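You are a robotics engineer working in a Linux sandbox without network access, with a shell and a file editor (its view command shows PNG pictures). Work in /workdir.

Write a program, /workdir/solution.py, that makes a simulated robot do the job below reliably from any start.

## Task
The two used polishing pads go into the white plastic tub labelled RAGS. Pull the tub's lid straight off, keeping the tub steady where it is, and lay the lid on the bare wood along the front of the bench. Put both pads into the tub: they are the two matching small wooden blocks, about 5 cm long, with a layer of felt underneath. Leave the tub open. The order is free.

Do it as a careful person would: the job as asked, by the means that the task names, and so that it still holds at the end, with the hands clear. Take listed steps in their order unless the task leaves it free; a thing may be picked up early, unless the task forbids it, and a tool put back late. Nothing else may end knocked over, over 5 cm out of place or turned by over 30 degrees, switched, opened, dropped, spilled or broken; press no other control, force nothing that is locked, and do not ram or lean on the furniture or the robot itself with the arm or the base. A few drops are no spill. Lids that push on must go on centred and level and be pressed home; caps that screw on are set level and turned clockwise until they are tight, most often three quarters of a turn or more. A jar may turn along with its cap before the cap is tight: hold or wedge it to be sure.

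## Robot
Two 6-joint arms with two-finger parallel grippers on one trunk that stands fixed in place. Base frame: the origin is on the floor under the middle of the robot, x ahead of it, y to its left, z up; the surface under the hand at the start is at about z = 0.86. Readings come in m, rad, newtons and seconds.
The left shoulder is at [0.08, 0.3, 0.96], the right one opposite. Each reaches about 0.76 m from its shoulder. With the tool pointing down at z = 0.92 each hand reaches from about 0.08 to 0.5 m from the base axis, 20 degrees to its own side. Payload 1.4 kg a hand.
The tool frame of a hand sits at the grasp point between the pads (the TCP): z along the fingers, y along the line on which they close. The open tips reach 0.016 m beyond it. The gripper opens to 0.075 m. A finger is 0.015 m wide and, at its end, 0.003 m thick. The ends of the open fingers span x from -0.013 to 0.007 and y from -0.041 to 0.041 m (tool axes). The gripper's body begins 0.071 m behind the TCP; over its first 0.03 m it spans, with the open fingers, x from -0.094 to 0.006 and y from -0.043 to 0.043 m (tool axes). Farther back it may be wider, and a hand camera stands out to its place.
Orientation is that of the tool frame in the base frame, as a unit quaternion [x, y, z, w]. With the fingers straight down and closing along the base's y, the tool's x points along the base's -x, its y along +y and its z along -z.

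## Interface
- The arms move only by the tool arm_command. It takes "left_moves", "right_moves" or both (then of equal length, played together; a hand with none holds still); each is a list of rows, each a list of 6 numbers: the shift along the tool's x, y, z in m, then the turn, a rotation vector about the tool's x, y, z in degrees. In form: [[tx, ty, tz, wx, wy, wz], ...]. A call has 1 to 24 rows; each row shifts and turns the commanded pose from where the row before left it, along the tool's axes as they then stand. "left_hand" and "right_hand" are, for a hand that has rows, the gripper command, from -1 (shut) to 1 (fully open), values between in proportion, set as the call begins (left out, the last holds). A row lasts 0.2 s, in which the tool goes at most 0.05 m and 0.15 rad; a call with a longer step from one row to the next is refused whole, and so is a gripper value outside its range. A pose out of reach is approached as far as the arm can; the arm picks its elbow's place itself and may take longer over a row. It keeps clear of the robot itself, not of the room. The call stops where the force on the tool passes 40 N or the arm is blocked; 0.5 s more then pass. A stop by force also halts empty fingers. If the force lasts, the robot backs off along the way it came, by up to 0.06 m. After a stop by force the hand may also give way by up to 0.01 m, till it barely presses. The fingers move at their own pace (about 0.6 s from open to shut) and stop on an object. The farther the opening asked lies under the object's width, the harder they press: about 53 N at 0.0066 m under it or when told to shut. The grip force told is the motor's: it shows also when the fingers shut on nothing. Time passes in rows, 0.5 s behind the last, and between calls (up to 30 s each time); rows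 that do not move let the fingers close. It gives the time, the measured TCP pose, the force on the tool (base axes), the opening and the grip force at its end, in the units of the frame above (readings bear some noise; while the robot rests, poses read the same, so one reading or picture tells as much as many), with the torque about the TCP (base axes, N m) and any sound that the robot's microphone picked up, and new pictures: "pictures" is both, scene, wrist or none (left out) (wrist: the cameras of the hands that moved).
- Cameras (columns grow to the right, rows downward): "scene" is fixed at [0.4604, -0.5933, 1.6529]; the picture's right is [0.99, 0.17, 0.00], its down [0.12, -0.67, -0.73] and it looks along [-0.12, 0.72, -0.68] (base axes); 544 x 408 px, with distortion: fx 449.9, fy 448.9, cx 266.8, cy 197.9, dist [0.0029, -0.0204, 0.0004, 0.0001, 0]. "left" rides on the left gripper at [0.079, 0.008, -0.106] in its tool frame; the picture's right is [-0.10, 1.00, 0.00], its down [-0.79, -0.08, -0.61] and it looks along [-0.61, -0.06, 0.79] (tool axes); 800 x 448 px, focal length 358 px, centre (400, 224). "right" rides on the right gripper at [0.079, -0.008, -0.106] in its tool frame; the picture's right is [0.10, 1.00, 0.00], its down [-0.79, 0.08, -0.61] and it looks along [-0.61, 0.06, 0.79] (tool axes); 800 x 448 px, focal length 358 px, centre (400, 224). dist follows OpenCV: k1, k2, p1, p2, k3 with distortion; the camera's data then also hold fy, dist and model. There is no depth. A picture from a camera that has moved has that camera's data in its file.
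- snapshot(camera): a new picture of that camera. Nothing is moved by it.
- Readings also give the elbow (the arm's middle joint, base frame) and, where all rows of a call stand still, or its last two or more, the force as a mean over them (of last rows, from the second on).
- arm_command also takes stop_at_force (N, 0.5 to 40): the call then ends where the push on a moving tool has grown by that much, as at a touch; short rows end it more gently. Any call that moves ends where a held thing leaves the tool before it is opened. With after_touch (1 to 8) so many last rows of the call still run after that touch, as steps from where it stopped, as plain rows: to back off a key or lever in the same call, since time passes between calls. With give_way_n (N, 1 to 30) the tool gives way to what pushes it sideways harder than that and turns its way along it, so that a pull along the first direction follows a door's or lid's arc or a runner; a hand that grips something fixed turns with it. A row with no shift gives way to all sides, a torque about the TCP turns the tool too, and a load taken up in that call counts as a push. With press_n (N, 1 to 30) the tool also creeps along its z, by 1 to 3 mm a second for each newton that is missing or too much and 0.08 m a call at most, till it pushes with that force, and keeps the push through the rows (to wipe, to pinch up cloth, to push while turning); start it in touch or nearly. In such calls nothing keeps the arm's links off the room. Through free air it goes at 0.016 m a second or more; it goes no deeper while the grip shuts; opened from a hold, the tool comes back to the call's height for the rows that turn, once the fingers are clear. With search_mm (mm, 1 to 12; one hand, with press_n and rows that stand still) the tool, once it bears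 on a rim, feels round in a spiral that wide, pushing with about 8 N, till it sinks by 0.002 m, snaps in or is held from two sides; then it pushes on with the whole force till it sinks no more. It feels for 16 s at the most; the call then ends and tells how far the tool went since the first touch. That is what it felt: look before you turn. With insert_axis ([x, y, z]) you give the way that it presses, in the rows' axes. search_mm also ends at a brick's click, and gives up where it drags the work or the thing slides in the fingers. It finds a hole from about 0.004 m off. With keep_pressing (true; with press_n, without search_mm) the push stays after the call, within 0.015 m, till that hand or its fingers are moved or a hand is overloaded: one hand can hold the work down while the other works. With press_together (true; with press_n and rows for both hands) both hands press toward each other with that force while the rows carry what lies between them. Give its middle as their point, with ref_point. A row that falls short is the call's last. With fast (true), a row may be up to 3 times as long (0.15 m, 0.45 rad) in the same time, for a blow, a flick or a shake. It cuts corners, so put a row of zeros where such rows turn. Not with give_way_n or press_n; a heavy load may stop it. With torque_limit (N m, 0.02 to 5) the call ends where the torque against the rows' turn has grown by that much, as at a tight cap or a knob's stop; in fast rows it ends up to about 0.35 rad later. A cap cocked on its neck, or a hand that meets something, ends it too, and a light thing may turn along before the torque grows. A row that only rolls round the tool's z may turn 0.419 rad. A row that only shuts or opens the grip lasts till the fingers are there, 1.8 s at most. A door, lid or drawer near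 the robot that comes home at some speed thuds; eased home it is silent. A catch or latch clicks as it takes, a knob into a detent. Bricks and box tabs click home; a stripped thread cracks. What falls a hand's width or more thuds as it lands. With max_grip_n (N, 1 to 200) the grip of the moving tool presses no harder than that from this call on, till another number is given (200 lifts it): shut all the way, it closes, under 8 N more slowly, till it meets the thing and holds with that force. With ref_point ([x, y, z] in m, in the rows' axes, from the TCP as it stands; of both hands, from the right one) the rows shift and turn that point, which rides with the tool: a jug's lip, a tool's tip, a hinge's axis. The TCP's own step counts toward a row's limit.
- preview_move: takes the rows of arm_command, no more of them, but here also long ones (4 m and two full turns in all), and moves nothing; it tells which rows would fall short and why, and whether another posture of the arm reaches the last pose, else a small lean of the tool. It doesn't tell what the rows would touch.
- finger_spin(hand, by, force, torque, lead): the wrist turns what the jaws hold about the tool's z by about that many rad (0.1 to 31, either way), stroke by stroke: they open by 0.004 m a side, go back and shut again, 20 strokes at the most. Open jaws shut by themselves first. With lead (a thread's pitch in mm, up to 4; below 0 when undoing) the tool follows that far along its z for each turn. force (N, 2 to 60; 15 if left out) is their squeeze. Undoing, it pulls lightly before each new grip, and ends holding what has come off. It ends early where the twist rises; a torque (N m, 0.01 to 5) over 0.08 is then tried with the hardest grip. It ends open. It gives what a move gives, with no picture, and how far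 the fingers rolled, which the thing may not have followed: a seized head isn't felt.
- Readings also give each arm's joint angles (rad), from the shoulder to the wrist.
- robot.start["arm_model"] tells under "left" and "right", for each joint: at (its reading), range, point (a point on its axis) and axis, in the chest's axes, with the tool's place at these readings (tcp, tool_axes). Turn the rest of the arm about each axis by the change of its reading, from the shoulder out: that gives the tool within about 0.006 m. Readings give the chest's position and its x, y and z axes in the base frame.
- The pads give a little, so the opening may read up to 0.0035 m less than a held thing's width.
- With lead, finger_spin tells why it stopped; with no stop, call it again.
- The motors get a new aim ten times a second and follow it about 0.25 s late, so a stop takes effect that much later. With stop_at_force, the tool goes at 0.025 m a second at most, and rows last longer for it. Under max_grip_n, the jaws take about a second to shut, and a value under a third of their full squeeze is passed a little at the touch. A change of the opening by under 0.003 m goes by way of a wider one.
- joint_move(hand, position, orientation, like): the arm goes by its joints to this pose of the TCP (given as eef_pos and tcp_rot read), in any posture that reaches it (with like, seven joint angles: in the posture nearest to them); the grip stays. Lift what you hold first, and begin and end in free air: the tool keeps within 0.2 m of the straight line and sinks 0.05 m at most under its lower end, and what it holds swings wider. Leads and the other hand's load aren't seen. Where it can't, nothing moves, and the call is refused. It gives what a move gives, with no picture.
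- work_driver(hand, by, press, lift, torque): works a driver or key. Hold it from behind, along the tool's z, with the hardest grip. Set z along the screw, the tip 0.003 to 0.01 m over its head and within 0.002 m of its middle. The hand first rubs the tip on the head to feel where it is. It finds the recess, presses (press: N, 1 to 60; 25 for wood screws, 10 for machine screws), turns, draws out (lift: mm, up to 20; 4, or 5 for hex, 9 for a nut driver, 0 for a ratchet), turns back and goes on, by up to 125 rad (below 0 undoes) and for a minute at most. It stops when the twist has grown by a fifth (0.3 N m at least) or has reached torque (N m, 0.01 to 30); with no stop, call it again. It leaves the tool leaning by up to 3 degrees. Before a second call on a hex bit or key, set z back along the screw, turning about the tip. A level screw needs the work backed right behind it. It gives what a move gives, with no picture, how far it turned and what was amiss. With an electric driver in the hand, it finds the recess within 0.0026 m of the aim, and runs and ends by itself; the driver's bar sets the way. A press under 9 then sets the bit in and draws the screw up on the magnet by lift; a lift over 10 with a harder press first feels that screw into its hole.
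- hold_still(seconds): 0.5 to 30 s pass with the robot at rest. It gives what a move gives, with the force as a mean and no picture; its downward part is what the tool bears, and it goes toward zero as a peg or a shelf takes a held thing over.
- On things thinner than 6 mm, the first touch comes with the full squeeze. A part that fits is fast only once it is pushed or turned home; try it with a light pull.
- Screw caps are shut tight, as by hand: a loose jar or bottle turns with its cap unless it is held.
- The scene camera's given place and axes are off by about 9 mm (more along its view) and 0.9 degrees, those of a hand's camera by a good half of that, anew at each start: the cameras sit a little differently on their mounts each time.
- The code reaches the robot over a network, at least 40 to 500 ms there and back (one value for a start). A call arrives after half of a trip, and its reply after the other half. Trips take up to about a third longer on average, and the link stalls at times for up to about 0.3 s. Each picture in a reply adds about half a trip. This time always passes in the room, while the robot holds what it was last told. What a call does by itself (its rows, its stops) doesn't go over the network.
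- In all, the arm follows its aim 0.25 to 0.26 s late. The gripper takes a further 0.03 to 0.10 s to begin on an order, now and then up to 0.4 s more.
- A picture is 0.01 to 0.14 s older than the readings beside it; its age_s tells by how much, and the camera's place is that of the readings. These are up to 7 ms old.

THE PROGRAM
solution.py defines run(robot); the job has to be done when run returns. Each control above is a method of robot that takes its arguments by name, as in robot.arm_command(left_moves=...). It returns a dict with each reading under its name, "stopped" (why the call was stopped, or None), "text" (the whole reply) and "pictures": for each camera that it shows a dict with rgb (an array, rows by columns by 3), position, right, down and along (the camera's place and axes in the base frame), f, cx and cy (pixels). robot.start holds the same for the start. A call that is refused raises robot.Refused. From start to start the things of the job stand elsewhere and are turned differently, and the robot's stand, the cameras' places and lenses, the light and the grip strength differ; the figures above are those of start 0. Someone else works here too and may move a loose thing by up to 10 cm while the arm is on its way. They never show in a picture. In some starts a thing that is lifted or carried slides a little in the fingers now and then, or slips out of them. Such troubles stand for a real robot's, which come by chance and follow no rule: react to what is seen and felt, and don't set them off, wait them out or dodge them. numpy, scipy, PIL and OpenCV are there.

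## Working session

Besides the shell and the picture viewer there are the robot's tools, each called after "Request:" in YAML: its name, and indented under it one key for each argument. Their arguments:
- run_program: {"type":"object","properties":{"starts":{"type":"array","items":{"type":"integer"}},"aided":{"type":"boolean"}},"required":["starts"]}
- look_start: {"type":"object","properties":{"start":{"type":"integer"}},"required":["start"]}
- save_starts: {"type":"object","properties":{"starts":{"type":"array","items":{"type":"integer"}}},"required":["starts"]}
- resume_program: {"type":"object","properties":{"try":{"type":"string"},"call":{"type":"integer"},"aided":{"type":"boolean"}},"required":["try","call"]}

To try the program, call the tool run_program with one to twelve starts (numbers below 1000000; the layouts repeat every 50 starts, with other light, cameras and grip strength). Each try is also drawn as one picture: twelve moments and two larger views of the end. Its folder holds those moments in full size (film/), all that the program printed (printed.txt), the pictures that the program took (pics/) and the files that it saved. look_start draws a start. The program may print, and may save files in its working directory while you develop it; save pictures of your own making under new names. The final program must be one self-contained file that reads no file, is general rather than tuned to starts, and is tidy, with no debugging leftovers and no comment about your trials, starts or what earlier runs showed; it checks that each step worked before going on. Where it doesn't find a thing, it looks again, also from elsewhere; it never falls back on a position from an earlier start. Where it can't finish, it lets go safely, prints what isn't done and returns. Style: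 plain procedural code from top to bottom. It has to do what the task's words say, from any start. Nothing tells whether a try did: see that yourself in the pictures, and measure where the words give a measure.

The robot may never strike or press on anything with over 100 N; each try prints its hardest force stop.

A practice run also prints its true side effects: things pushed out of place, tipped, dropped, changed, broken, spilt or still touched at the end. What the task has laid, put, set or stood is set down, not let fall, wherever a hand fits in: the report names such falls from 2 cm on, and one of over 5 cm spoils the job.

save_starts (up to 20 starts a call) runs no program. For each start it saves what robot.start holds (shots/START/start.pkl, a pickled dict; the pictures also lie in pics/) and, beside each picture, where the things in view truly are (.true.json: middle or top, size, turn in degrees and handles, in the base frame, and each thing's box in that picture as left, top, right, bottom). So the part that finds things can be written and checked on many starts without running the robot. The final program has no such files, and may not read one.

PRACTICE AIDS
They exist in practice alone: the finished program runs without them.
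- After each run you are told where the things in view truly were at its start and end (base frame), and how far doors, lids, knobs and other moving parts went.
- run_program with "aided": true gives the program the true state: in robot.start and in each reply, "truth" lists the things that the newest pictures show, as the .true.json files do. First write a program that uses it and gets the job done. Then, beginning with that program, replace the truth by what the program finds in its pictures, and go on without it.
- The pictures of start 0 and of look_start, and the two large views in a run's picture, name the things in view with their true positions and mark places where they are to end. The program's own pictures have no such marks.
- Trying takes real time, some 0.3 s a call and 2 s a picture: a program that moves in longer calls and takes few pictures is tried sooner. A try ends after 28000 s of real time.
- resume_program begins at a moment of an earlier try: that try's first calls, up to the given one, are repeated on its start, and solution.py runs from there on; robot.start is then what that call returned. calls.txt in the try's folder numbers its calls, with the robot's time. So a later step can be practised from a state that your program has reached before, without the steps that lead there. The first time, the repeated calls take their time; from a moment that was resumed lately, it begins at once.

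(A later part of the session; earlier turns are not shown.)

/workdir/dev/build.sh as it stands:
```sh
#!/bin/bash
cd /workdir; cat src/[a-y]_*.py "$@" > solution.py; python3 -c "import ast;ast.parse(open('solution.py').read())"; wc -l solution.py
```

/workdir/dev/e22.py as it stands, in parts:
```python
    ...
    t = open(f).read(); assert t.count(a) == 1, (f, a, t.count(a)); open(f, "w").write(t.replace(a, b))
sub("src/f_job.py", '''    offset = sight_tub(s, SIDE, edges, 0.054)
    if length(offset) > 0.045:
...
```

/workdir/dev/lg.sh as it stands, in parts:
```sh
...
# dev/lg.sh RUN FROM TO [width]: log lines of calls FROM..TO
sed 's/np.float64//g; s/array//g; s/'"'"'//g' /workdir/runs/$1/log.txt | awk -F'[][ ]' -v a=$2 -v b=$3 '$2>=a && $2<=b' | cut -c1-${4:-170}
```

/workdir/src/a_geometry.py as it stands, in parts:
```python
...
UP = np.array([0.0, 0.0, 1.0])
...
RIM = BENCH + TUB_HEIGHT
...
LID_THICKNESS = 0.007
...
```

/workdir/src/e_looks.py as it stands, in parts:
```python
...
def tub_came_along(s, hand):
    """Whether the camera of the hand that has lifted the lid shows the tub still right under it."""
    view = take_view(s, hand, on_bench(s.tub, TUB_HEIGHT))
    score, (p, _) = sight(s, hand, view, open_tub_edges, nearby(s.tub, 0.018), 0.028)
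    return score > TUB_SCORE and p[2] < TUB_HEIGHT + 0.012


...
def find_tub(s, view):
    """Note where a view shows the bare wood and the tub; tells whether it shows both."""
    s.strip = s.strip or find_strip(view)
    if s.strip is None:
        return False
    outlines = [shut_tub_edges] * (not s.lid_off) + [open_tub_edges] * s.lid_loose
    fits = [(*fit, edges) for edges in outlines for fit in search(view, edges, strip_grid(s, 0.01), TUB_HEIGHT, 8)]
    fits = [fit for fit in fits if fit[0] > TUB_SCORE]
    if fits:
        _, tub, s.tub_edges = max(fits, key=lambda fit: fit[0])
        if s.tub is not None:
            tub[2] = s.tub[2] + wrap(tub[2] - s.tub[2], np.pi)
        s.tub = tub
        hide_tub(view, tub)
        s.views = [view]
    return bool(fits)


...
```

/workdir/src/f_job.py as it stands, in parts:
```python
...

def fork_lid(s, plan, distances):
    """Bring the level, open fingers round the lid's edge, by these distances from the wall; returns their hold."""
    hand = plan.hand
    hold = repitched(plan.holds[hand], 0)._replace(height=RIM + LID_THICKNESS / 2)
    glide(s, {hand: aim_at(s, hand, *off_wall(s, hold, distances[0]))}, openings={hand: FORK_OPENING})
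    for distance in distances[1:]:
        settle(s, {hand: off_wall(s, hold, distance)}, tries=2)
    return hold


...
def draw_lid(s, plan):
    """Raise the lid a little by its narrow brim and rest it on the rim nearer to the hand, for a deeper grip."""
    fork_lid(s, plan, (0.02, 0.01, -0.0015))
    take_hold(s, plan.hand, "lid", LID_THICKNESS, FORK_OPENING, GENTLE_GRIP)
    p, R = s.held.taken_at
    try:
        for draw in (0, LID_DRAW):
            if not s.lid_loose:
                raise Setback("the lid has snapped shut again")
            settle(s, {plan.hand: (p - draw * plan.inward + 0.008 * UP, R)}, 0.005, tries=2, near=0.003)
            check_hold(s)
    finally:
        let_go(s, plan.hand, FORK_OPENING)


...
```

```bash
cd /workdir; sed -n 1,125p runs/065_start72/log.txt | grep "settle\|sight\|grip\|^\[[0-9]* t=[0-9]*\] [a-z]" | sed 's/array//g; s/np.float64//g; s/'"'"'//g; s/shut_tub_edges/S/; s/open_tub_edges/O/' | cut -c1-170 | head -90
```

```text
[2 t=3] look_for_tub
[5 t=9] look_over_bench
[7 t=14]   v03 sight right S score 0.59 h 0.197 at [0.52  0.278 2.868] vs truth [-9. 10.] 2deg dz -21.1 tilt 2.3 (1.8s)
[7 t=14] brace_tub
[10 t=27]   v04 sight left S score 0.49 h 0.129 at [0.526 0.27  2.827] vs truth [-3.  2.] -0deg dz -3.3 tilt 4.4 (3.4s)
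[11 t=27]   v05 sight right S score 0.46 h 0.153 at [0.525 0.273 2.819] vs truth [-4.  5.] -0deg dz -6.8 tilt 2.9 (3.1s)
[13 t=39]   settle 2 {right: ([ 1.,  1., -0.]), left: ([ 1., -1.,  1.])}
[14 t=39]   v06 sight left S score 0.44 h 0.131 at [0.518 0.275 2.822] vs truth [-11.   7.] -0deg dz -7.5 tilt 4.2 (0.8s)
[15 t=39]   v07 sight right S score 0.48 h 0.137 at [0.527 0.274 2.831] vs truth [-2.  6.] 0deg dz -7.5 tilt 2.2 (0.8s)
[16 t=39] loosen_lid
[19 t=50]   settle 3 {right: ([1., 0., 0.]), left: ([0., 2., 4.])}
[21 t=53]   settle 2 {right: ([ 1., -1.,  0.]), left: ([ 1.,  0., -1.])}
[24 t=59]   grip right 0.011 -> 0.0111 0.1 true tcp [0.508 0.211 1.001]
[25 t=60]   grip right 0.018 -> 0.0179 0.0 true tcp [0.508 0.211 1.004]
[29 t=67]   grip right 0.004 -> 0.0039 0.0 true tcp [0.509 0.21  1.002]
[30 t=69] draw_lid
[33 t=73]   settle 2 {right: ([ 0., -1., -3.])}
[35 t=77]   settle 2 {right: ([-1.,  0., -2.])}
[36 t=80]   grip right 0 -> 0.0065 8.4 true tcp [0.507 0.214 1.016]
[37 t=82]   grip right 0.026 -> 0.0265 0.1 true tcp [0.507 0.214 1.016]
[38 t=82] look_for_tub
[43 t=96] look_over_bench
[45 t=102]   v09 sight right S score 0.55 h 0.240 at [0.519 0.28  2.839] vs truth [-13.   7.] 2deg dz 16.3 tilt 2.0 (2.0s)
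[45 t=102] brace_tub
[48 t=114]   v10 sight left S score 0.50 h 0.135 at [0.528 0.278 2.814] vs truth [-4.  5.] 0deg dz -5.7 tilt 4.3 (3.1s)
[49 t=114]   v11 sight right S score 0.49 h 0.122 at [0.528 0.276 2.842] vs truth [-4.  3.] 2deg dz -7.5 tilt 2.4 (2.7s)
[51 t=126]   settle 2 {right: ([ 0., -0., -1.]), left: ([-1., -0.,  1.])}
[52 t=126]   v12 sight left S score 0.46 h 0.135 at [0.54  0.267 2.851] vs truth [ 8. -6.] 2deg dz -6.9 tilt 4.4 (0.7s)
[53 t=126]   v13 sight right S score 0.52 h 0.137 at [0.531 0.276 2.829] vs truth [-1.  3.] 1deg dz -8.1 tilt 2.1 (1.2s)
[54 t=126] loosen_lid
[57 t=137]   settle 3 {right: ([ 1., -1.,  4.]), left: ([-0.,  1., -1.])}
[59 t=141]   settle 2 {right: ([ 0., -1.,  8.]), left: ([ 3.,  5., -0.])}
[62 t=148]   grip right 0.012 -> 0.0116 0.1 true tcp [0.52  0.213 1.011]
[66 t=154]   grip right 0.004 -> 0.0034 0.1 true tcp [0.522 0.212 1.011]
[67 t=156] draw_lid
[70 t=160]   settle 2 {right: ([ 1., -0., -5.])}
[71 t=162]   settle 1 {right: ([ 1., -0., -0.])}
[72 t=165]   grip right 0 -> 0.0 2.6 true tcp [0.523 0.214 1.012]
[73 t=167]   grip right 0.026 -> 0.026 0.1 true tcp [0.524 0.214 1.014]
[74 t=167] look_for_tub
[80 t=183] look_over_bench
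[82 t=190]   v15 sight right S score 0.50 h 0.232 at [0.518 0.288 2.781] vs truth [-12.   8.] 2deg dz 7.5 tilt 1.4 (3.3s)
[84 t=198]   v16 sight right S score 0.18 h 0.209 at [0.581 0.253 2.689] vs truth [ 51. -27.] -3deg dz -4.3 tilt 3.9 (1.5s)
[87 t=208]   v17 sight left S score 0.45 h 0.220 at [0.522 0.266 2.741] vs truth [ -8. -14.] 0deg dz -6.9 tilt 5.6 (3.4s)
[89 t=217]   v18 sight left S score 0.51 h 0.220 at [0.533 0.284 2.761] vs truth [3. 4.] 1deg dz -8.1 tilt 5.1 (3.1s)
[90 t=224] brace_tub
[94 t=236]   v19 sight left O score 0.57 h 0.132 at [0.512 0.294 2.747] vs truth [-18.  14.] 0deg dz -10.9 tilt 4.1 (4.5s)
[95 t=236]   v20 sight right O score 0.54 h 0.127 at [0.525 0.281 2.748] vs truth [-5.  1.] 0deg dz -5.5 tilt 3.2 (5.3s)
[97 t=251]   settle 2 {right: ([ 2., -1., -2.]), left: ([-0.,  2.,  2.])}
[98 t=251]   v21 sight left O score 0.53 h 0.130 at [0.512 0.297 2.724] vs truth [-18.  17.] -1deg dz -16.9 tilt 3.8 (1.3s)
[99 t=251]   v22 sight right O score 0.54 h 0.135 at [0.527 0.279 2.742] vs truth [-3. -1.] 0deg dz -6.8 tilt 2.8 (1.1s)
[100 t=251] push_lid_back
[102 t=260]   settle 2 {left: ([ 1.,  0., -2.])}
[104 t=264]   settle 2 {left: ([ 0., -0.,  1.])}
[106 t=267]   settle 2 {left: ([-0., -1., -1.])}
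[108 t=270]   settle 2 {left: ([-0., -1.,  1.])}
[110 t=274]   settle 2 {left: ([-0.,  0., -0.])}
[111 t=274] lid_juts_out
[113 t=278]   settle 1 {right: ([ 1., -1.,  0.])}
[114 t=281]   settle 1 {right: ([-1.,  1.,  0.])}
[115 t=284]   grip right 0 -> 0.0 11.9 true tcp [0.503 0.21  1.013]
[116 t=286]   grip right 0.026 -> 0.026 0.0 true tcp [0.502 0.211 1.014]
[116 t=286] draw_lid
[119 t=290]   settle 2 {right: ([-0.,  0., -6.])}
[121 t=294]   settle 2 {right: ([1., 0., 1.])}
[122 t=297]   grip right 0 -> 0.0 10.4 true tcp [0.51  0.226 1.014]
[123 t=300]   grip right 0.026 -> 0.026 0.0 true tcp [0.511 0.225 1.014]
[124 t=300] look_for_tub
[131 t=318] look_over_bench
[133 t=324]   v24 sight right S score 0.50 h 0.236 at [0.52  0.292 2.794] vs truth [-11.   8.] 2deg dz 11.2 tilt 1.7 (2.8s)
[135 t=332]   v25 sight right S score 0.21 h 0.208 at [0.578 0.256 2.718] vs truth [ 47. -28.] -2deg dz -0.3 tilt 4.1 (1.4s)
[138 t=341]   v26 sight left S score 0.44 h 0.227 at [0.524 0.271 2.761] vs truth [ -7. -13.] 0deg dz -6.8 tilt 5.5 (3.2s)
[140 t=350]   v27 sight left S score 0.49 h 0.217 at [0.536 0.288 2.78 ] vs truth [5. 4.] 1deg dz -9.0 tilt 5.0 (3.0s)
[141 t=358] brace_tub
[145 t=369]   v28 sight left O score 0.57 h 0.134 at [0.509 0.3   2.78 ] vs truth [-22.  16.] 1deg dz -10.0 tilt 3.9 (4.3s)
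[146 t=369]   v29 sight right O score 0.53 h 0.123 at [0.527 0.285 2.771] vs truth [-4.  1.] 1deg dz -5.3 tilt 3.2 (4.3s)
[148 t=384]   settle 2 {right: ([ 2., -1.,  1.]), left: ([ 0., -0.,  0.])}
[149 t=384]   v30 sight left O score 0.52 h 0.132 at [0.517 0.294 2.766] vs truth [-14.  10.] 0deg dz -12.5 tilt 4.3 (0.8s)
[150 t=384]   v31 sight right O score 0.53 h 0.136 at [0.53  0.284 2.757] vs truth [-1. -0.] -0deg dz -8.3 tilt 2.7 (1.1s)
[151 t=384] push_lid_back
```

```bash
cd /workdir; grep -l "None snap\|None.*snap" runs/05*/log.txt runs/06*/log.txt; ls -d runs/05* runs/06* | wc -l; for f in runs/05[3-9]*/log.txt runs/06*/log.txt; do echo -n "$(echo $f | cut -d/ -f2) "; grep -m1 "after loosen_lid" $f | grep -o "tub lid:[^a]*t[0-9]* " | head -1 | sed 's/.*, //' | tr '\n' ' '; grep -A6 -m1 "\] draw_lid" $f | grep -m1 "grip" | sed 's/.*grip//' | cut -c1-70; done
```

```text
runs/065_start72/log.txt
50
054_start29 1.016]y93t2   right 0.026 -> 0.0263 0.0 true tcp [0.53  0.045 1.024]
055_start26 1.014]y-73t0   right 0.026 -> 0.0263 0.4 true tcp [0.552 0.029 1.024]
056_start24 1.018]y-137t3   right 0.026 -> 0.0264 0.1 true tcp [0.448 0.102 1.022]
056_start8 1.014]y-137t0   right 0.026 -> 0.0264 0.1 true tcp [0.469 0.068 1.024]
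057_start50 1.017]y-88t2   right 0.026 -> 0.0263 0.2 true tcp [0.543 0.071 1.024]
057_start51 1.017]y-152t3   left 0.026 -> 0.0262 0.1 true tcp [0.489 0.166 1.023]
057_start54 1.017]y119t3   right 0.026 -> 0.0261 0.0 true tcp [0.566 0.089 1.018]
057_start63 1.017]y-163t3   left 0.026 -> 0.0262 0.0 true tcp [0.534 0.159 1.022]
057_start64 1.018]y-11t4   right 0.026 -> 0.0257 0.0 true tcp [ 0.583 -0.021  1.022]
057_start65 1.017]y-32t3   right 0.026 -> 0.0261 0.3 true tcp [ 0.443 -0.09   1.022]
058_start57 1.017]y-89t2   right 0.026 -> 0.0262 0.1 true tcp [0.561 0.015 1.022]
059_start57 1.016]y-88t2   right 0.026 -> 0.0262 0.1 true tcp [0.56  0.016 1.025]
060_start107 1.017]y-89t2   right 0 -> 0.0062 11.5 true tcp [0.563 0.04  1.016]
061_start52 1.017]y92t2   right 0 -> 0.006 14.3 true tcp [ 0.574 -0.008  1.013]
061_start53 1.016]y-73t2   left 0 -> 0.0063 13.3 true tcp [0.518 0.096 1.016]
062_start56 1.017]y15t4   left 0 -> 0.0063 12.7 true tcp [ 0.532 -0.004  1.014]
063_start55 1.016]y93t2   right 0 -> 0.0062 13.1 true tcp [0.475 0.034 1.017]
063_start58 1.017]y-140t3   left 0 -> 0.0062 13.8 true tcp [0.527 0.201 1.014]
063_start59 1.018]y58t4   right 0 -> 0.0061 33.8 true tcp [0.494 0.026 1.014]
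063_start60 1.014]y99t0   right 0 -> 0.0062 12.4 true tcp [0.542 0.152 1.014]
063_start61 1.018]y178t4   right 0 -> 0.0061 13.2 true tcp [0.475 0.105 1.015]
063_start62 1.016]y151t2   right 0 -> 0.0064 13.6 true tcp [0.517 0.091 1.013]
063_start74 063_start76 1.017]y-62t2   right 0 -> 0.0066 6.8 true tcp [0.541 0.059 1.014]
064_start74 1.018]y-138t4   right 0 -> 0.006 32.3 true tcp [0.466 0.118 1.014]
065_start66 1.018]y-18t4   right 0 -> 0.0062 11.9 true tcp [ 0.477 -0.019  1.015]
065_start67 1.018]y167t3   right 0 -> 0.0062 14.4 true tcp [0.448 0.138 1.014]
065_start68 1.018]y-120t3   right 0 -> 0.0062 13.3 true tcp [0.468 0.022 1.014]
065_start69 1.018]y-162t4   left 0 -> 0.0063 13.0 true tcp [0.518 0.052 1.015]
065_start70 1.017]y-110t2   right 0 -> 0.0065 12.5 true tcp [0.512 0.015 1.015]
065_start71 1.018]y-145t4   left 0 -> 0.0062 13.8 true tcp [0.458 0.025 1.014]
065_start72 1.017]y162t3   right 0 -> 0.0065 8.4 true tcp [0.507 0.214 1.016]
065_start73 1.018]y-115t4   right 0 -> 0.0065 8.6 true tcp [ 0.473 -0.025  1.013]
065_start75 1.017]y101t3   left 0 -> 0.0063 13.6 true tcp [0.485 0.082 1.014]
065_start77 1.018]y-102t4   right 0 -> 0.0065 12.8 true tcp [ 0.541 -0.013  1.015]
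065_start78 1.019]y8t4   right 0 -> 0.0061 12.1 true tcp [0.535 0.041 1.018]
065_start79 1.017]y93t3   right 0 -> 0.0062 14.6 true tcp [0.524 0.065 1.014]
```

```bash
cd /workdir; cat > dev/e23.py <<'EOF'
def sub(f, a, b):
    t = open(f).read(); assert t.count(a) == 1, (f, a, t.count(a)); open(f, "w").write(t.replace(a, b))
f = "src/f_job.py"
sub(f, "def fork_lid(s, plan, distances):", "def fork_lid(s, plan, distances, rise=0.0):")
sub(f, "_replace(height=RIM + LID_THICKNESS / 2)", "_replace(height=RIM + LID_THICKNESS / 2 + rise)")
sub(f, "    fork_lid(s, plan, (0.02, 0.01, -0.0015))\n", "    fork_lid(s, plan, (0.02, 0.01, -0.0015), rise=0.003)  # the prised edge stands a little proud\n")
sub(f, "(p - draw * plan.inward + 0.008 * UP, R)", "(p - draw * plan.inward + 0.006 * UP, R)")
EOF
python3 dev/e23.py && dev/build.sh dev/z_log.py
```

```text
1669 solution.py
```

Request:
run_program:
  starts: [72,104,108,126,122,110]
  aided: true

```text
start 72: the program ran to its end; ended at 276 s after 114 calls; force stops 0; side effects: none; picture: runs/066_start72/film.png
truly, at the start (base frame, m): white tub middle [0.529, 0.268, 0.935], turned 162.0 degrees; felt oil pad middle [0.552, 0.041, 0.874], turned -160.0 degrees; felt wax pad middle [0.589, -0.046, 0.874], turned 55.0 degrees; white tub lid middle [0.529, 0.268, 1.014], turned 162.0 degrees; oil dish middle [0.695, 0.28, 0.874], turned -90.0 degrees; sanding block middle [0.715, 0.37, 0.878], turned -2.0 degrees; pickup screw middle [0.699, -0.018, 0.869], turned -109.0 degrees; steel screw dish middle [0.695, -0.015, 0.872], turned -90.0 degrees; bone nut blank middle [0.735, 0.195, 0.866], turned -82.0 degrees
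truly, at the end (base frame, m): white tub middle [0.53, 0.272, 0.935], turned 163.0 degrees; bench front strip top [0.505, -0.55, 0.86], turned -90.0 degrees; felt oil pad middle [0.504, 0.294, 0.89], turned -8.0 degrees; white tub lid middle [0.512, -0.197, 0.863], turned 91.0 degrees
truly, parts that move: pickup selector switch turns from -22 (shut) to 22 (open) degrees: -0 at the start, -0 to -0 on the way, -0 at the end; low E tuning key turns from 0 (shut) to 360 (open) degrees: -0 at the start, -0 to -0 on the way, -0 at the end; A tuning key turns from 0 (shut) to 360 (open) degrees: -0 at the start, -0 to -0 on the way, -0 at the end; D tuning key turns from 0 (shut) to 360 (open) degrees: -0 at the start, -0 to -0 on the way, -0 at the end; G tuning key turns from 0 (shut) to 360 (open) degrees: 0 at the start, 0 to 0 on the way, 0 at the end; high E tuning key turns from 0 (shut) to 360 (open) degrees: 0 at the start, 0 to 0 on the way, 0 at the end; B tuning key turns from 0 (shut) to 360 (open) degrees: 0 at the start, 0 to 0 on the way, 0 at the end; first new fret slides from 0 (shut) to 2 (open) mm: 0 at the start, 0 to 0 on the way, 0 at the end

start 104: the program ran to its end; ended at 297 s after 124 calls; force stops 0; side effects: none; picture: runs/066_start104/film.png
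truly, at the start (base frame, m): white tub middle [0.532, 0.184, 0.935], turned 119.0 degrees; felt oil pad middle [0.561, -0.25, 0.874], turned 160.0 degrees; felt wax pad middle [0.434, -0.09, 0.874], turned -7.0 degrees; white tub lid middle [0.532, 0.184, 1.014], turned 119.0 degrees; guitar bridge middle [0.695, -0.215, 0.869], turned -10.0 degrees; sanding block middle [0.715, 0.27, 0.878], turned -2.0 degrees; oil dish middle [0.695, 0.18, 0.874], turned -90.0 degrees; steel screw dish middle [0.695, -0.115, 0.872], turned -90.0 degrees; green buffing compound bar middle [0.753, -0.268, 0.871], turned -84.0 degrees; practice fingerboard middle [0.745, 0.465, 0.875], turned -90.0 degrees; bone nut blank middle [0.735, 0.095, 0.866], turned -82.0 degrees; fret hammer middle [0.775, 0.375, 0.87], turned 0.0 degrees; old toothbrush middle [0.765, -0.12, 0.871], turned -88.0 degrees; D tuning key middle [0.799, 0.165, 0.905], turned to -0.0 degrees (shut 0.0, open 360.0); A tuning key middle [0.799, 0.13, 0.914], turned to -0.0 degrees (shut 0.0, open 360.0)
truly, at the end (base frame, m): white tub middle [0.533, 0.188, 0.935], turned 118.0 degrees; bench front strip top [0.505, -0.65, 0.86], turned -90.0 degrees; felt oil pad middle [0.511, 0.197, 0.89], turned -44.0 degrees; felt wax pad middle [0.559, 0.186, 0.89], turned 118.0 degrees; white tub lid middle [0.499, -0.375, 0.863], turned -7.0 degrees; first new fret middle [0.667, 0.465, 0.894], slid to 0.0 (shut 0.0, open 0.002)
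truly, parts that move: D tuning key turns from 0 (shut) to 360 (open) degrees: -0 at the start, -0 to -0 on the way, -0 at the end; A tuning key turns from 0 (shut) to 360 (open) degrees: -0 at the start, -0 to -0 on the way, -0 at the end; low E tuning key turns from 0 (shut) to 360 (open) degrees: -0 at the start, -0 to -0 on the way, -0 at the end; high E tuning key turns from 0 (shut) to 360 (open) degrees: 0 at the start, 0 to 0 on the way, 0 at the end; B tuning key turns from 0 (shut) to 360 (open) degrees: 0 at the start, 0 to 0 on the way, 0 at the end; G tuning key turns from 0 (shut) to 360 (open) degrees: 0 at the start, 0 to 0 on the way, 0 at the end; first new fret slides from 0 (shut) to 2 (open) mm: 0 at the start, 0 to 0 on the way, 0 at the end; second new fret slides from 0 (shut) to 2 (open) mm: 0 at the start, 0 to 0 on the way, 0 at the end
Setback: the right camera does not show the pad where it was expected.

start 108: the program ran to its end; ended at 228 s after 117 calls; force stops 0; side effects: none; picture: runs/066_start108/film.png
truly, at the start (base frame, m): white tub middle [0.539, 0.138, 0.935], turned -141.0 degrees; felt oil pad middle [0.551, -0.169, 0.874], turned -137.0 degrees; felt wax pad middle [0.477, -0.147, 0.874], turned 161.0 degrees; white tub lid middle [0.539, 0.138, 1.014], turned -141.0 degrees; oil dish middle [0.695, 0.23, 0.874], turned -90.0 degrees; sanding block middle [0.715, 0.32, 0.878], turned -2.0 degrees; guitar bridge middle [0.695, -0.165, 0.869], turned -10.0 degrees; green buffing compound bar middle [0.753, -0.218, 0.871], turned -84.0 degrees; bone nut blank middle [0.735, 0.145, 0.866], turned -82.0 degrees; steel screw dish middle [0.695, -0.065, 0.872], turned -90.0 degrees; practice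 fingerboard middle [0.745, 0.515, 0.875], turned -90.0 degrees; D tuning key middle [0.799, 0.215, 0.905], turned to -0.0 degrees (shut 0.0, open 360.0); fret hammer middle [0.775, 0.425, 0.87], turned 0.0 degrees; A tuning key middle [0.799, 0.18, 0.914], turned to -0.0 degrees (shut 0.0, open 360.0); low E tuning key middle [0.799, 0.145, 0.922], turned to -0.0 degrees (shut 0.0, open 360.0); old toothbrush middle [0.765, -0.07, 0.871], turned -88.0 degrees
truly, at the end (base frame, m): white tub middle [0.547, 0.148, 0.935], turned -141.0 degrees; bench front strip top [0.505, -0.6, 0.86], turned -90.0 degrees; white tub lid middle [0.511, -0.32, 0.863], turned 178.0 degrees
truly, parts that move: D tuning key turns from 0 (shut) to 360 (open) degrees: -0 at the start, -0 to -0 on the way, -0 at the end; A tuning key turns from 0 (shut) to 360 (open) degrees: -0 at the start, -0 to -0 on the way, -0 at the end; low E tuning key turns from 0 (shut) to 360 (open) degrees: -0 at the start, -0 to -0 on the way, -0 at the end; G tuning key turns from 0 (shut) to 360 (open) degrees: 0 at the start, 0 to 0 on the way, 0 at the end; B tuning key turns from 0 (shut) to 360 (open) degrees: 0 at the start, 0 to 0 on the way, 0 at the end; high E tuning key turns from 0 (shut) to 360 (open) degrees: 0 at the start, 0 to 0 on the way, 0 at the end; pickup selector switch turns from -22 (shut) to 22 (open) degrees: -0 at the start, -0 to -0 on the way, -0 at the end; bass thumbwheel turns from 0 (shut) to 360 (open) degrees: 0 at the start, 0 to 0 on the way, 0 at the end

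start 126: the program ran to its end; ended at 221 s after 108 calls; force stops 0; side effects: none; picture: runs/066_start126/film.png
truly, at the start (base frame, m): white tub middle [0.507, 0.127, 0.935], turned -62.0 degrees; felt oil pad middle [0.569, -0.152, 0.874], turned 164.0 degrees; felt wax pad middle [0.433, -0.142, 0.874], turned -105.0 degrees; white tub lid middle [0.507, 0.127, 1.014], turned -62.0 degrees; oil dish middle [0.695, 0.28, 0.874], turned -90.0 degrees; sanding block middle [0.715, 0.37, 0.878], turned -2.0 degrees; guitar bridge middle [0.695, -0.115, 0.869], turned -10.0 degrees; bone nut blank middle [0.735, 0.195, 0.866], turned -82.0 degrees; first new fret middle [0.667, 0.565, 0.894], slid to 0.0 (shut 0.0, open 0.002); D tuning key middle [0.799, 0.265, 0.905], turned to -0.0 degrees (shut 0.0, open 360.0); second new fret middle [0.701, 0.565, 0.894], slid to 0.0 (shut 0.0, open 0.002); steel screw dish middle [0.695, -0.015, 0.872], turned -90.0 degrees; A tuning key middle [0.799, 0.23, 0.914], turned to -0.0 degrees (shut 0.0, open 360.0); low E tuning key middle [0.799, 0.195, 0.922], turned to -0.0 degrees (shut 0.0, open 360.0); fret hammer middle [0.775, 0.475, 0.87], turned 0.0 degrees; practice fingerboard middle [0.745, 0.565, 0.875], turned -90.0 degrees
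truly, at the end (base frame, m): white tub middle [0.512, 0.128, 0.935], turned -61.0 degrees; bench front strip top [0.505, -0.55, 0.86], turned -90.0 degrees; white tub lid middle [0.512, -0.295, 0.863], turned -165.0 degrees
truly, parts that move: first new fret slides from 0 (shut) to 2 (open) mm: 0 at the start, 0 to 0 on the way, 0 at the end; D tuning key turns from 0 (shut) to 360 (open) degrees: -0 at the start, -0 to -0 on the way, -0 at the end; second new fret slides from 0 (shut) to 2 (open) mm: 0 at the start, 0 to 0 on the way, 0 at the end; A tuning key turns from 0 (shut) to 360 (open) degrees: -0 at the start, -0 to -0 on the way, -0 at the end; low E tuning key turns from 0 (shut) to 360 (open) degrees: -0 at the start, -0 to -0 on the way, -0 at the end; pickup selector switch turns from -22 (shut) to 22 (open) degrees: -0 at the start, -0 to -0 on the way, -0 at the end; bass thumbwheel turns from 0 (shut) to 360 (open) degrees: 0 at the start, 0 to 0 on the way, 0 at the end

start 122: the program ran to its end; ended at 258 s after 112 calls; force stops 0; side effects: none; picture: runs/066_start122/film.png
truly, at the start (base frame, m): white tub middle [0.529, 0.268, 0.935], turned 162.0 degrees; felt oil pad middle [0.552, 0.041, 0.874], turned -160.0 degrees; felt wax pad middle [0.589, -0.046, 0.874], turned 55.0 degrees; white tub lid middle [0.529, 0.268, 1.014], turned 162.0 degrees; guitar bridge middle [0.695, -0.115, 0.869], turned -10.0 degrees; pickup selector switch middle [0.75, -0.284, 0.967], turned to -0.0 degrees (shut -22.0, open 22.0); green buffing compound bar middle [0.753, -0.168, 0.871], turned -84.0 degrees; oil dish middle [0.695, 0.28, 0.874], turned -90.0 degrees; steel screw dish middle [0.695, -0.015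, 0.872], turned -90.0 degrees; sanding block middle [0.715, 0.37, 0.878], turned -2.0 degrees; bone nut blank middle [0.735, 0.195, 0.866], turned -82.0 degrees
truly, at the end (base frame, m): white tub middle [0.528, 0.273, 0.935], turned 163.0 degrees; bench front strip top [0.505, -0.55, 0.86], turned -90.0 degrees; felt oil pad middle [0.516, 0.299, 0.89], turned -32.0 degrees; white tub lid middle [0.508, -0.198, 0.863], turned 91.0 degrees
truly, parts that move: pickup selector switch turns from -22 (shut) to 22 (open) degrees: -0 at the start, -0 to -0 on the way, -0 at the end; low E tuning key turns from 0 (shut) to 360 (open) degrees: -0 at the start, -0 to -0 on the way, -0 at the end; A tuning key turns from 0 (shut) to 360 (open) degrees: -0 at the start, -0 to -0 on the way, -0 at the end; D tuning key turns from 0 (shut) to 360 (open) degrees: -0 at the start, -0 to -0 on the way, -0 at the end; high E tuning key turns from 0 (shut) to 360 (open) degrees: 0 at the start, 0 to 0 on the way, 0 at the end; second new fret slides from 0 (shut) to 2 (open) mm: 0 at the start, 0 to 0 on the way, 0 at the end; third new fret slides from 0 (shut) to 2 (open) mm: 0 at the start, 0 to 0 on the way, 0 at the end

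start 110: the program ran to its end; ended at 292 s after 117 calls; force stops 0; side effects: none; picture: runs/066_start110/film.png
truly, at the start (base frame, m): white tub middle [0.527, 0.224, 0.935], turned 104.0 degrees; felt oil pad middle [0.604, -0.078, 0.874], turned -100.0 degrees; felt wax pad middle [0.524, -0.118, 0.874], turned -126.0 degrees; white tub lid middle [0.527, 0.224, 1.014], turned 104.0 degrees; guitar bridge middle [0.695, -0.115, 0.869], turned -10.0 degrees; oil dish middle [0.695, 0.28, 0.874], turned -90.0 degrees; steel screw dish middle [0.695, -0.015, 0.872], turned -90.0 degrees; sanding block middle [0.715, 0.37, 0.878], turned -2.0 degrees; bone nut blank middle [0.735, 0.195, 0.866], turned -82.0 degrees
truly, at the end (base frame, m): white tub middle [0.529, 0.227, 0.935], turned 106.0 degrees; bench front strip top [0.505, -0.55, 0.86], turned -90.0 degrees; felt oil pad middle [0.506, 0.248, 0.88], turned -93.0 degrees
truly, parts that move: low E tuning key turns from 0 (shut) to 360 (open) degrees: -0 at the start, -0 to -0 on the way, -0 at the end; A tuning key turns from 0 (shut) to 360 (open) degrees: -0 at the start, -0 to -0 on the way, -0 at the end; D tuning key turns from 0 (shut) to 360 (open) degrees: -0 at the start, -0 to -0 on the way, -0 at the end; high E tuning key turns from 0 (shut) to 360 (open) degrees: 0 at the start, 0 to 0 on the way, 0 at the end; B tuning key turns from 0 (shut) to 360 (open) degrees: 0 at the start, 0 to 0 on the way, 0 at the end; pickup selector switch turns from -22 (shut) to 22 (open) degrees: -0 at the start, -0 to -0 on the way, -0 at the end; first new fret slides from 0 (shut) to 2 (open) mm: 0 at the start, 0 to 0 on the way, 0 at the end; second new fret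 slides from 0 (shut) to 2 (open) mm: 0 at the start, 0 to 0 on the way, 0 at the end
```

```bash
cd /workdir; for d in runs/066_*; do echo -n "$d "; grep -h " end " $d/log.txt | sed 's/.*end //; s/y-\?[0-9]*t/t/g' | cut -c1-170; done; dev/build.sh; cp solution.py dev/final_v1.py; grep -n "truth\|open(\|pickle\|import \|print(" solution.py; awk 'length>120' solution.py | wc -l; grep -n "#" solution.py | grep -v "# ----"; python3 -m pyflakes solution.py 2>&1 | head
```

```text
runs/066_start104 ite tub:[0.533, 0.188, 0.935]t0 tub lid:[0.499, -0.375, 0.863]t0 oil pad:[0.511, 0.197, 0.89]t90 wax pad:[0.559, 0.186, 0.89]t90
runs/066_start108 ite tub:[0.547, 0.148, 0.935]t0 tub lid:[0.511, -0.32, 0.863]t0 oil pad:[0.574, 0.161, 0.89]t90 wax pad:[0.541, 0.148, 0.88]t90
runs/066_start110 ite tub:[0.529, 0.227, 0.935]t0 tub lid:[0.502, 0.051, 0.863]t0 oil pad:[0.506, 0.248, 0.88]t90 wax pad:[0.535, 0.232, 0.878]t0
runs/066_start122 ite tub:[0.528, 0.273, 0.935]t0 tub lid:[0.508, -0.198, 0.863]t0 oil pad:[0.516, 0.299, 0.89]t90 wax pad:[0.535, 0.259, 0.878]t0
runs/066_start126 ite tub:[0.512, 0.128, 0.935]t0 tub lid:[0.512, -0.295, 0.863]t0 oil pad:[0.536, 0.107, 0.878]t0 wax pad:[0.496, 0.144, 0.88]t90
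runs/066_start72 ite tub:[0.53, 0.272, 0.935]t0 tub lid:[0.512, -0.197, 0.863]t0 oil pad:[0.504, 0.294, 0.89]t90 wax pad:[0.556, 0.256, 0.88]t90
1545 solution.py
8:from collections import namedtuple
9:from contextlib import suppress
10:from itertools import chain
11:from types import SimpleNamespace
13:import cv2
14:import numpy as np
15:from scipy.spatial.transform import Rotation
1530:            print(f"Setback: {trouble}.")
1541:        print("Not done: the lid has not been taken off and laid down.")
1543:        print("Not done for certain: the lid is off, but it has not been seen lying wholly on the bare wood.")
1545:        print(f"Not done: only {s.stowed} of the two pads are known to be in the tub.")
0
1176:            if not s.scene_shift.any():  # from afar, neither camera deserves more trust than the other
1204:    if s.lid_loose and not s.lid_off:  # a lid that lies askew spoils the outline; the hands look before they touch
1268:        s.misses.append(expected)  # if the scene camera shows it there once more, that camera is off
1308:            if s.lid_loose:  # a lid that is only just out of its seat snaps back
1350:    fork_lid(s, plan, (0.02, 0.01, -0.0015), rise=0.003)  # the prised edge stands a little proud
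python3.13: No module named pyflakes
```

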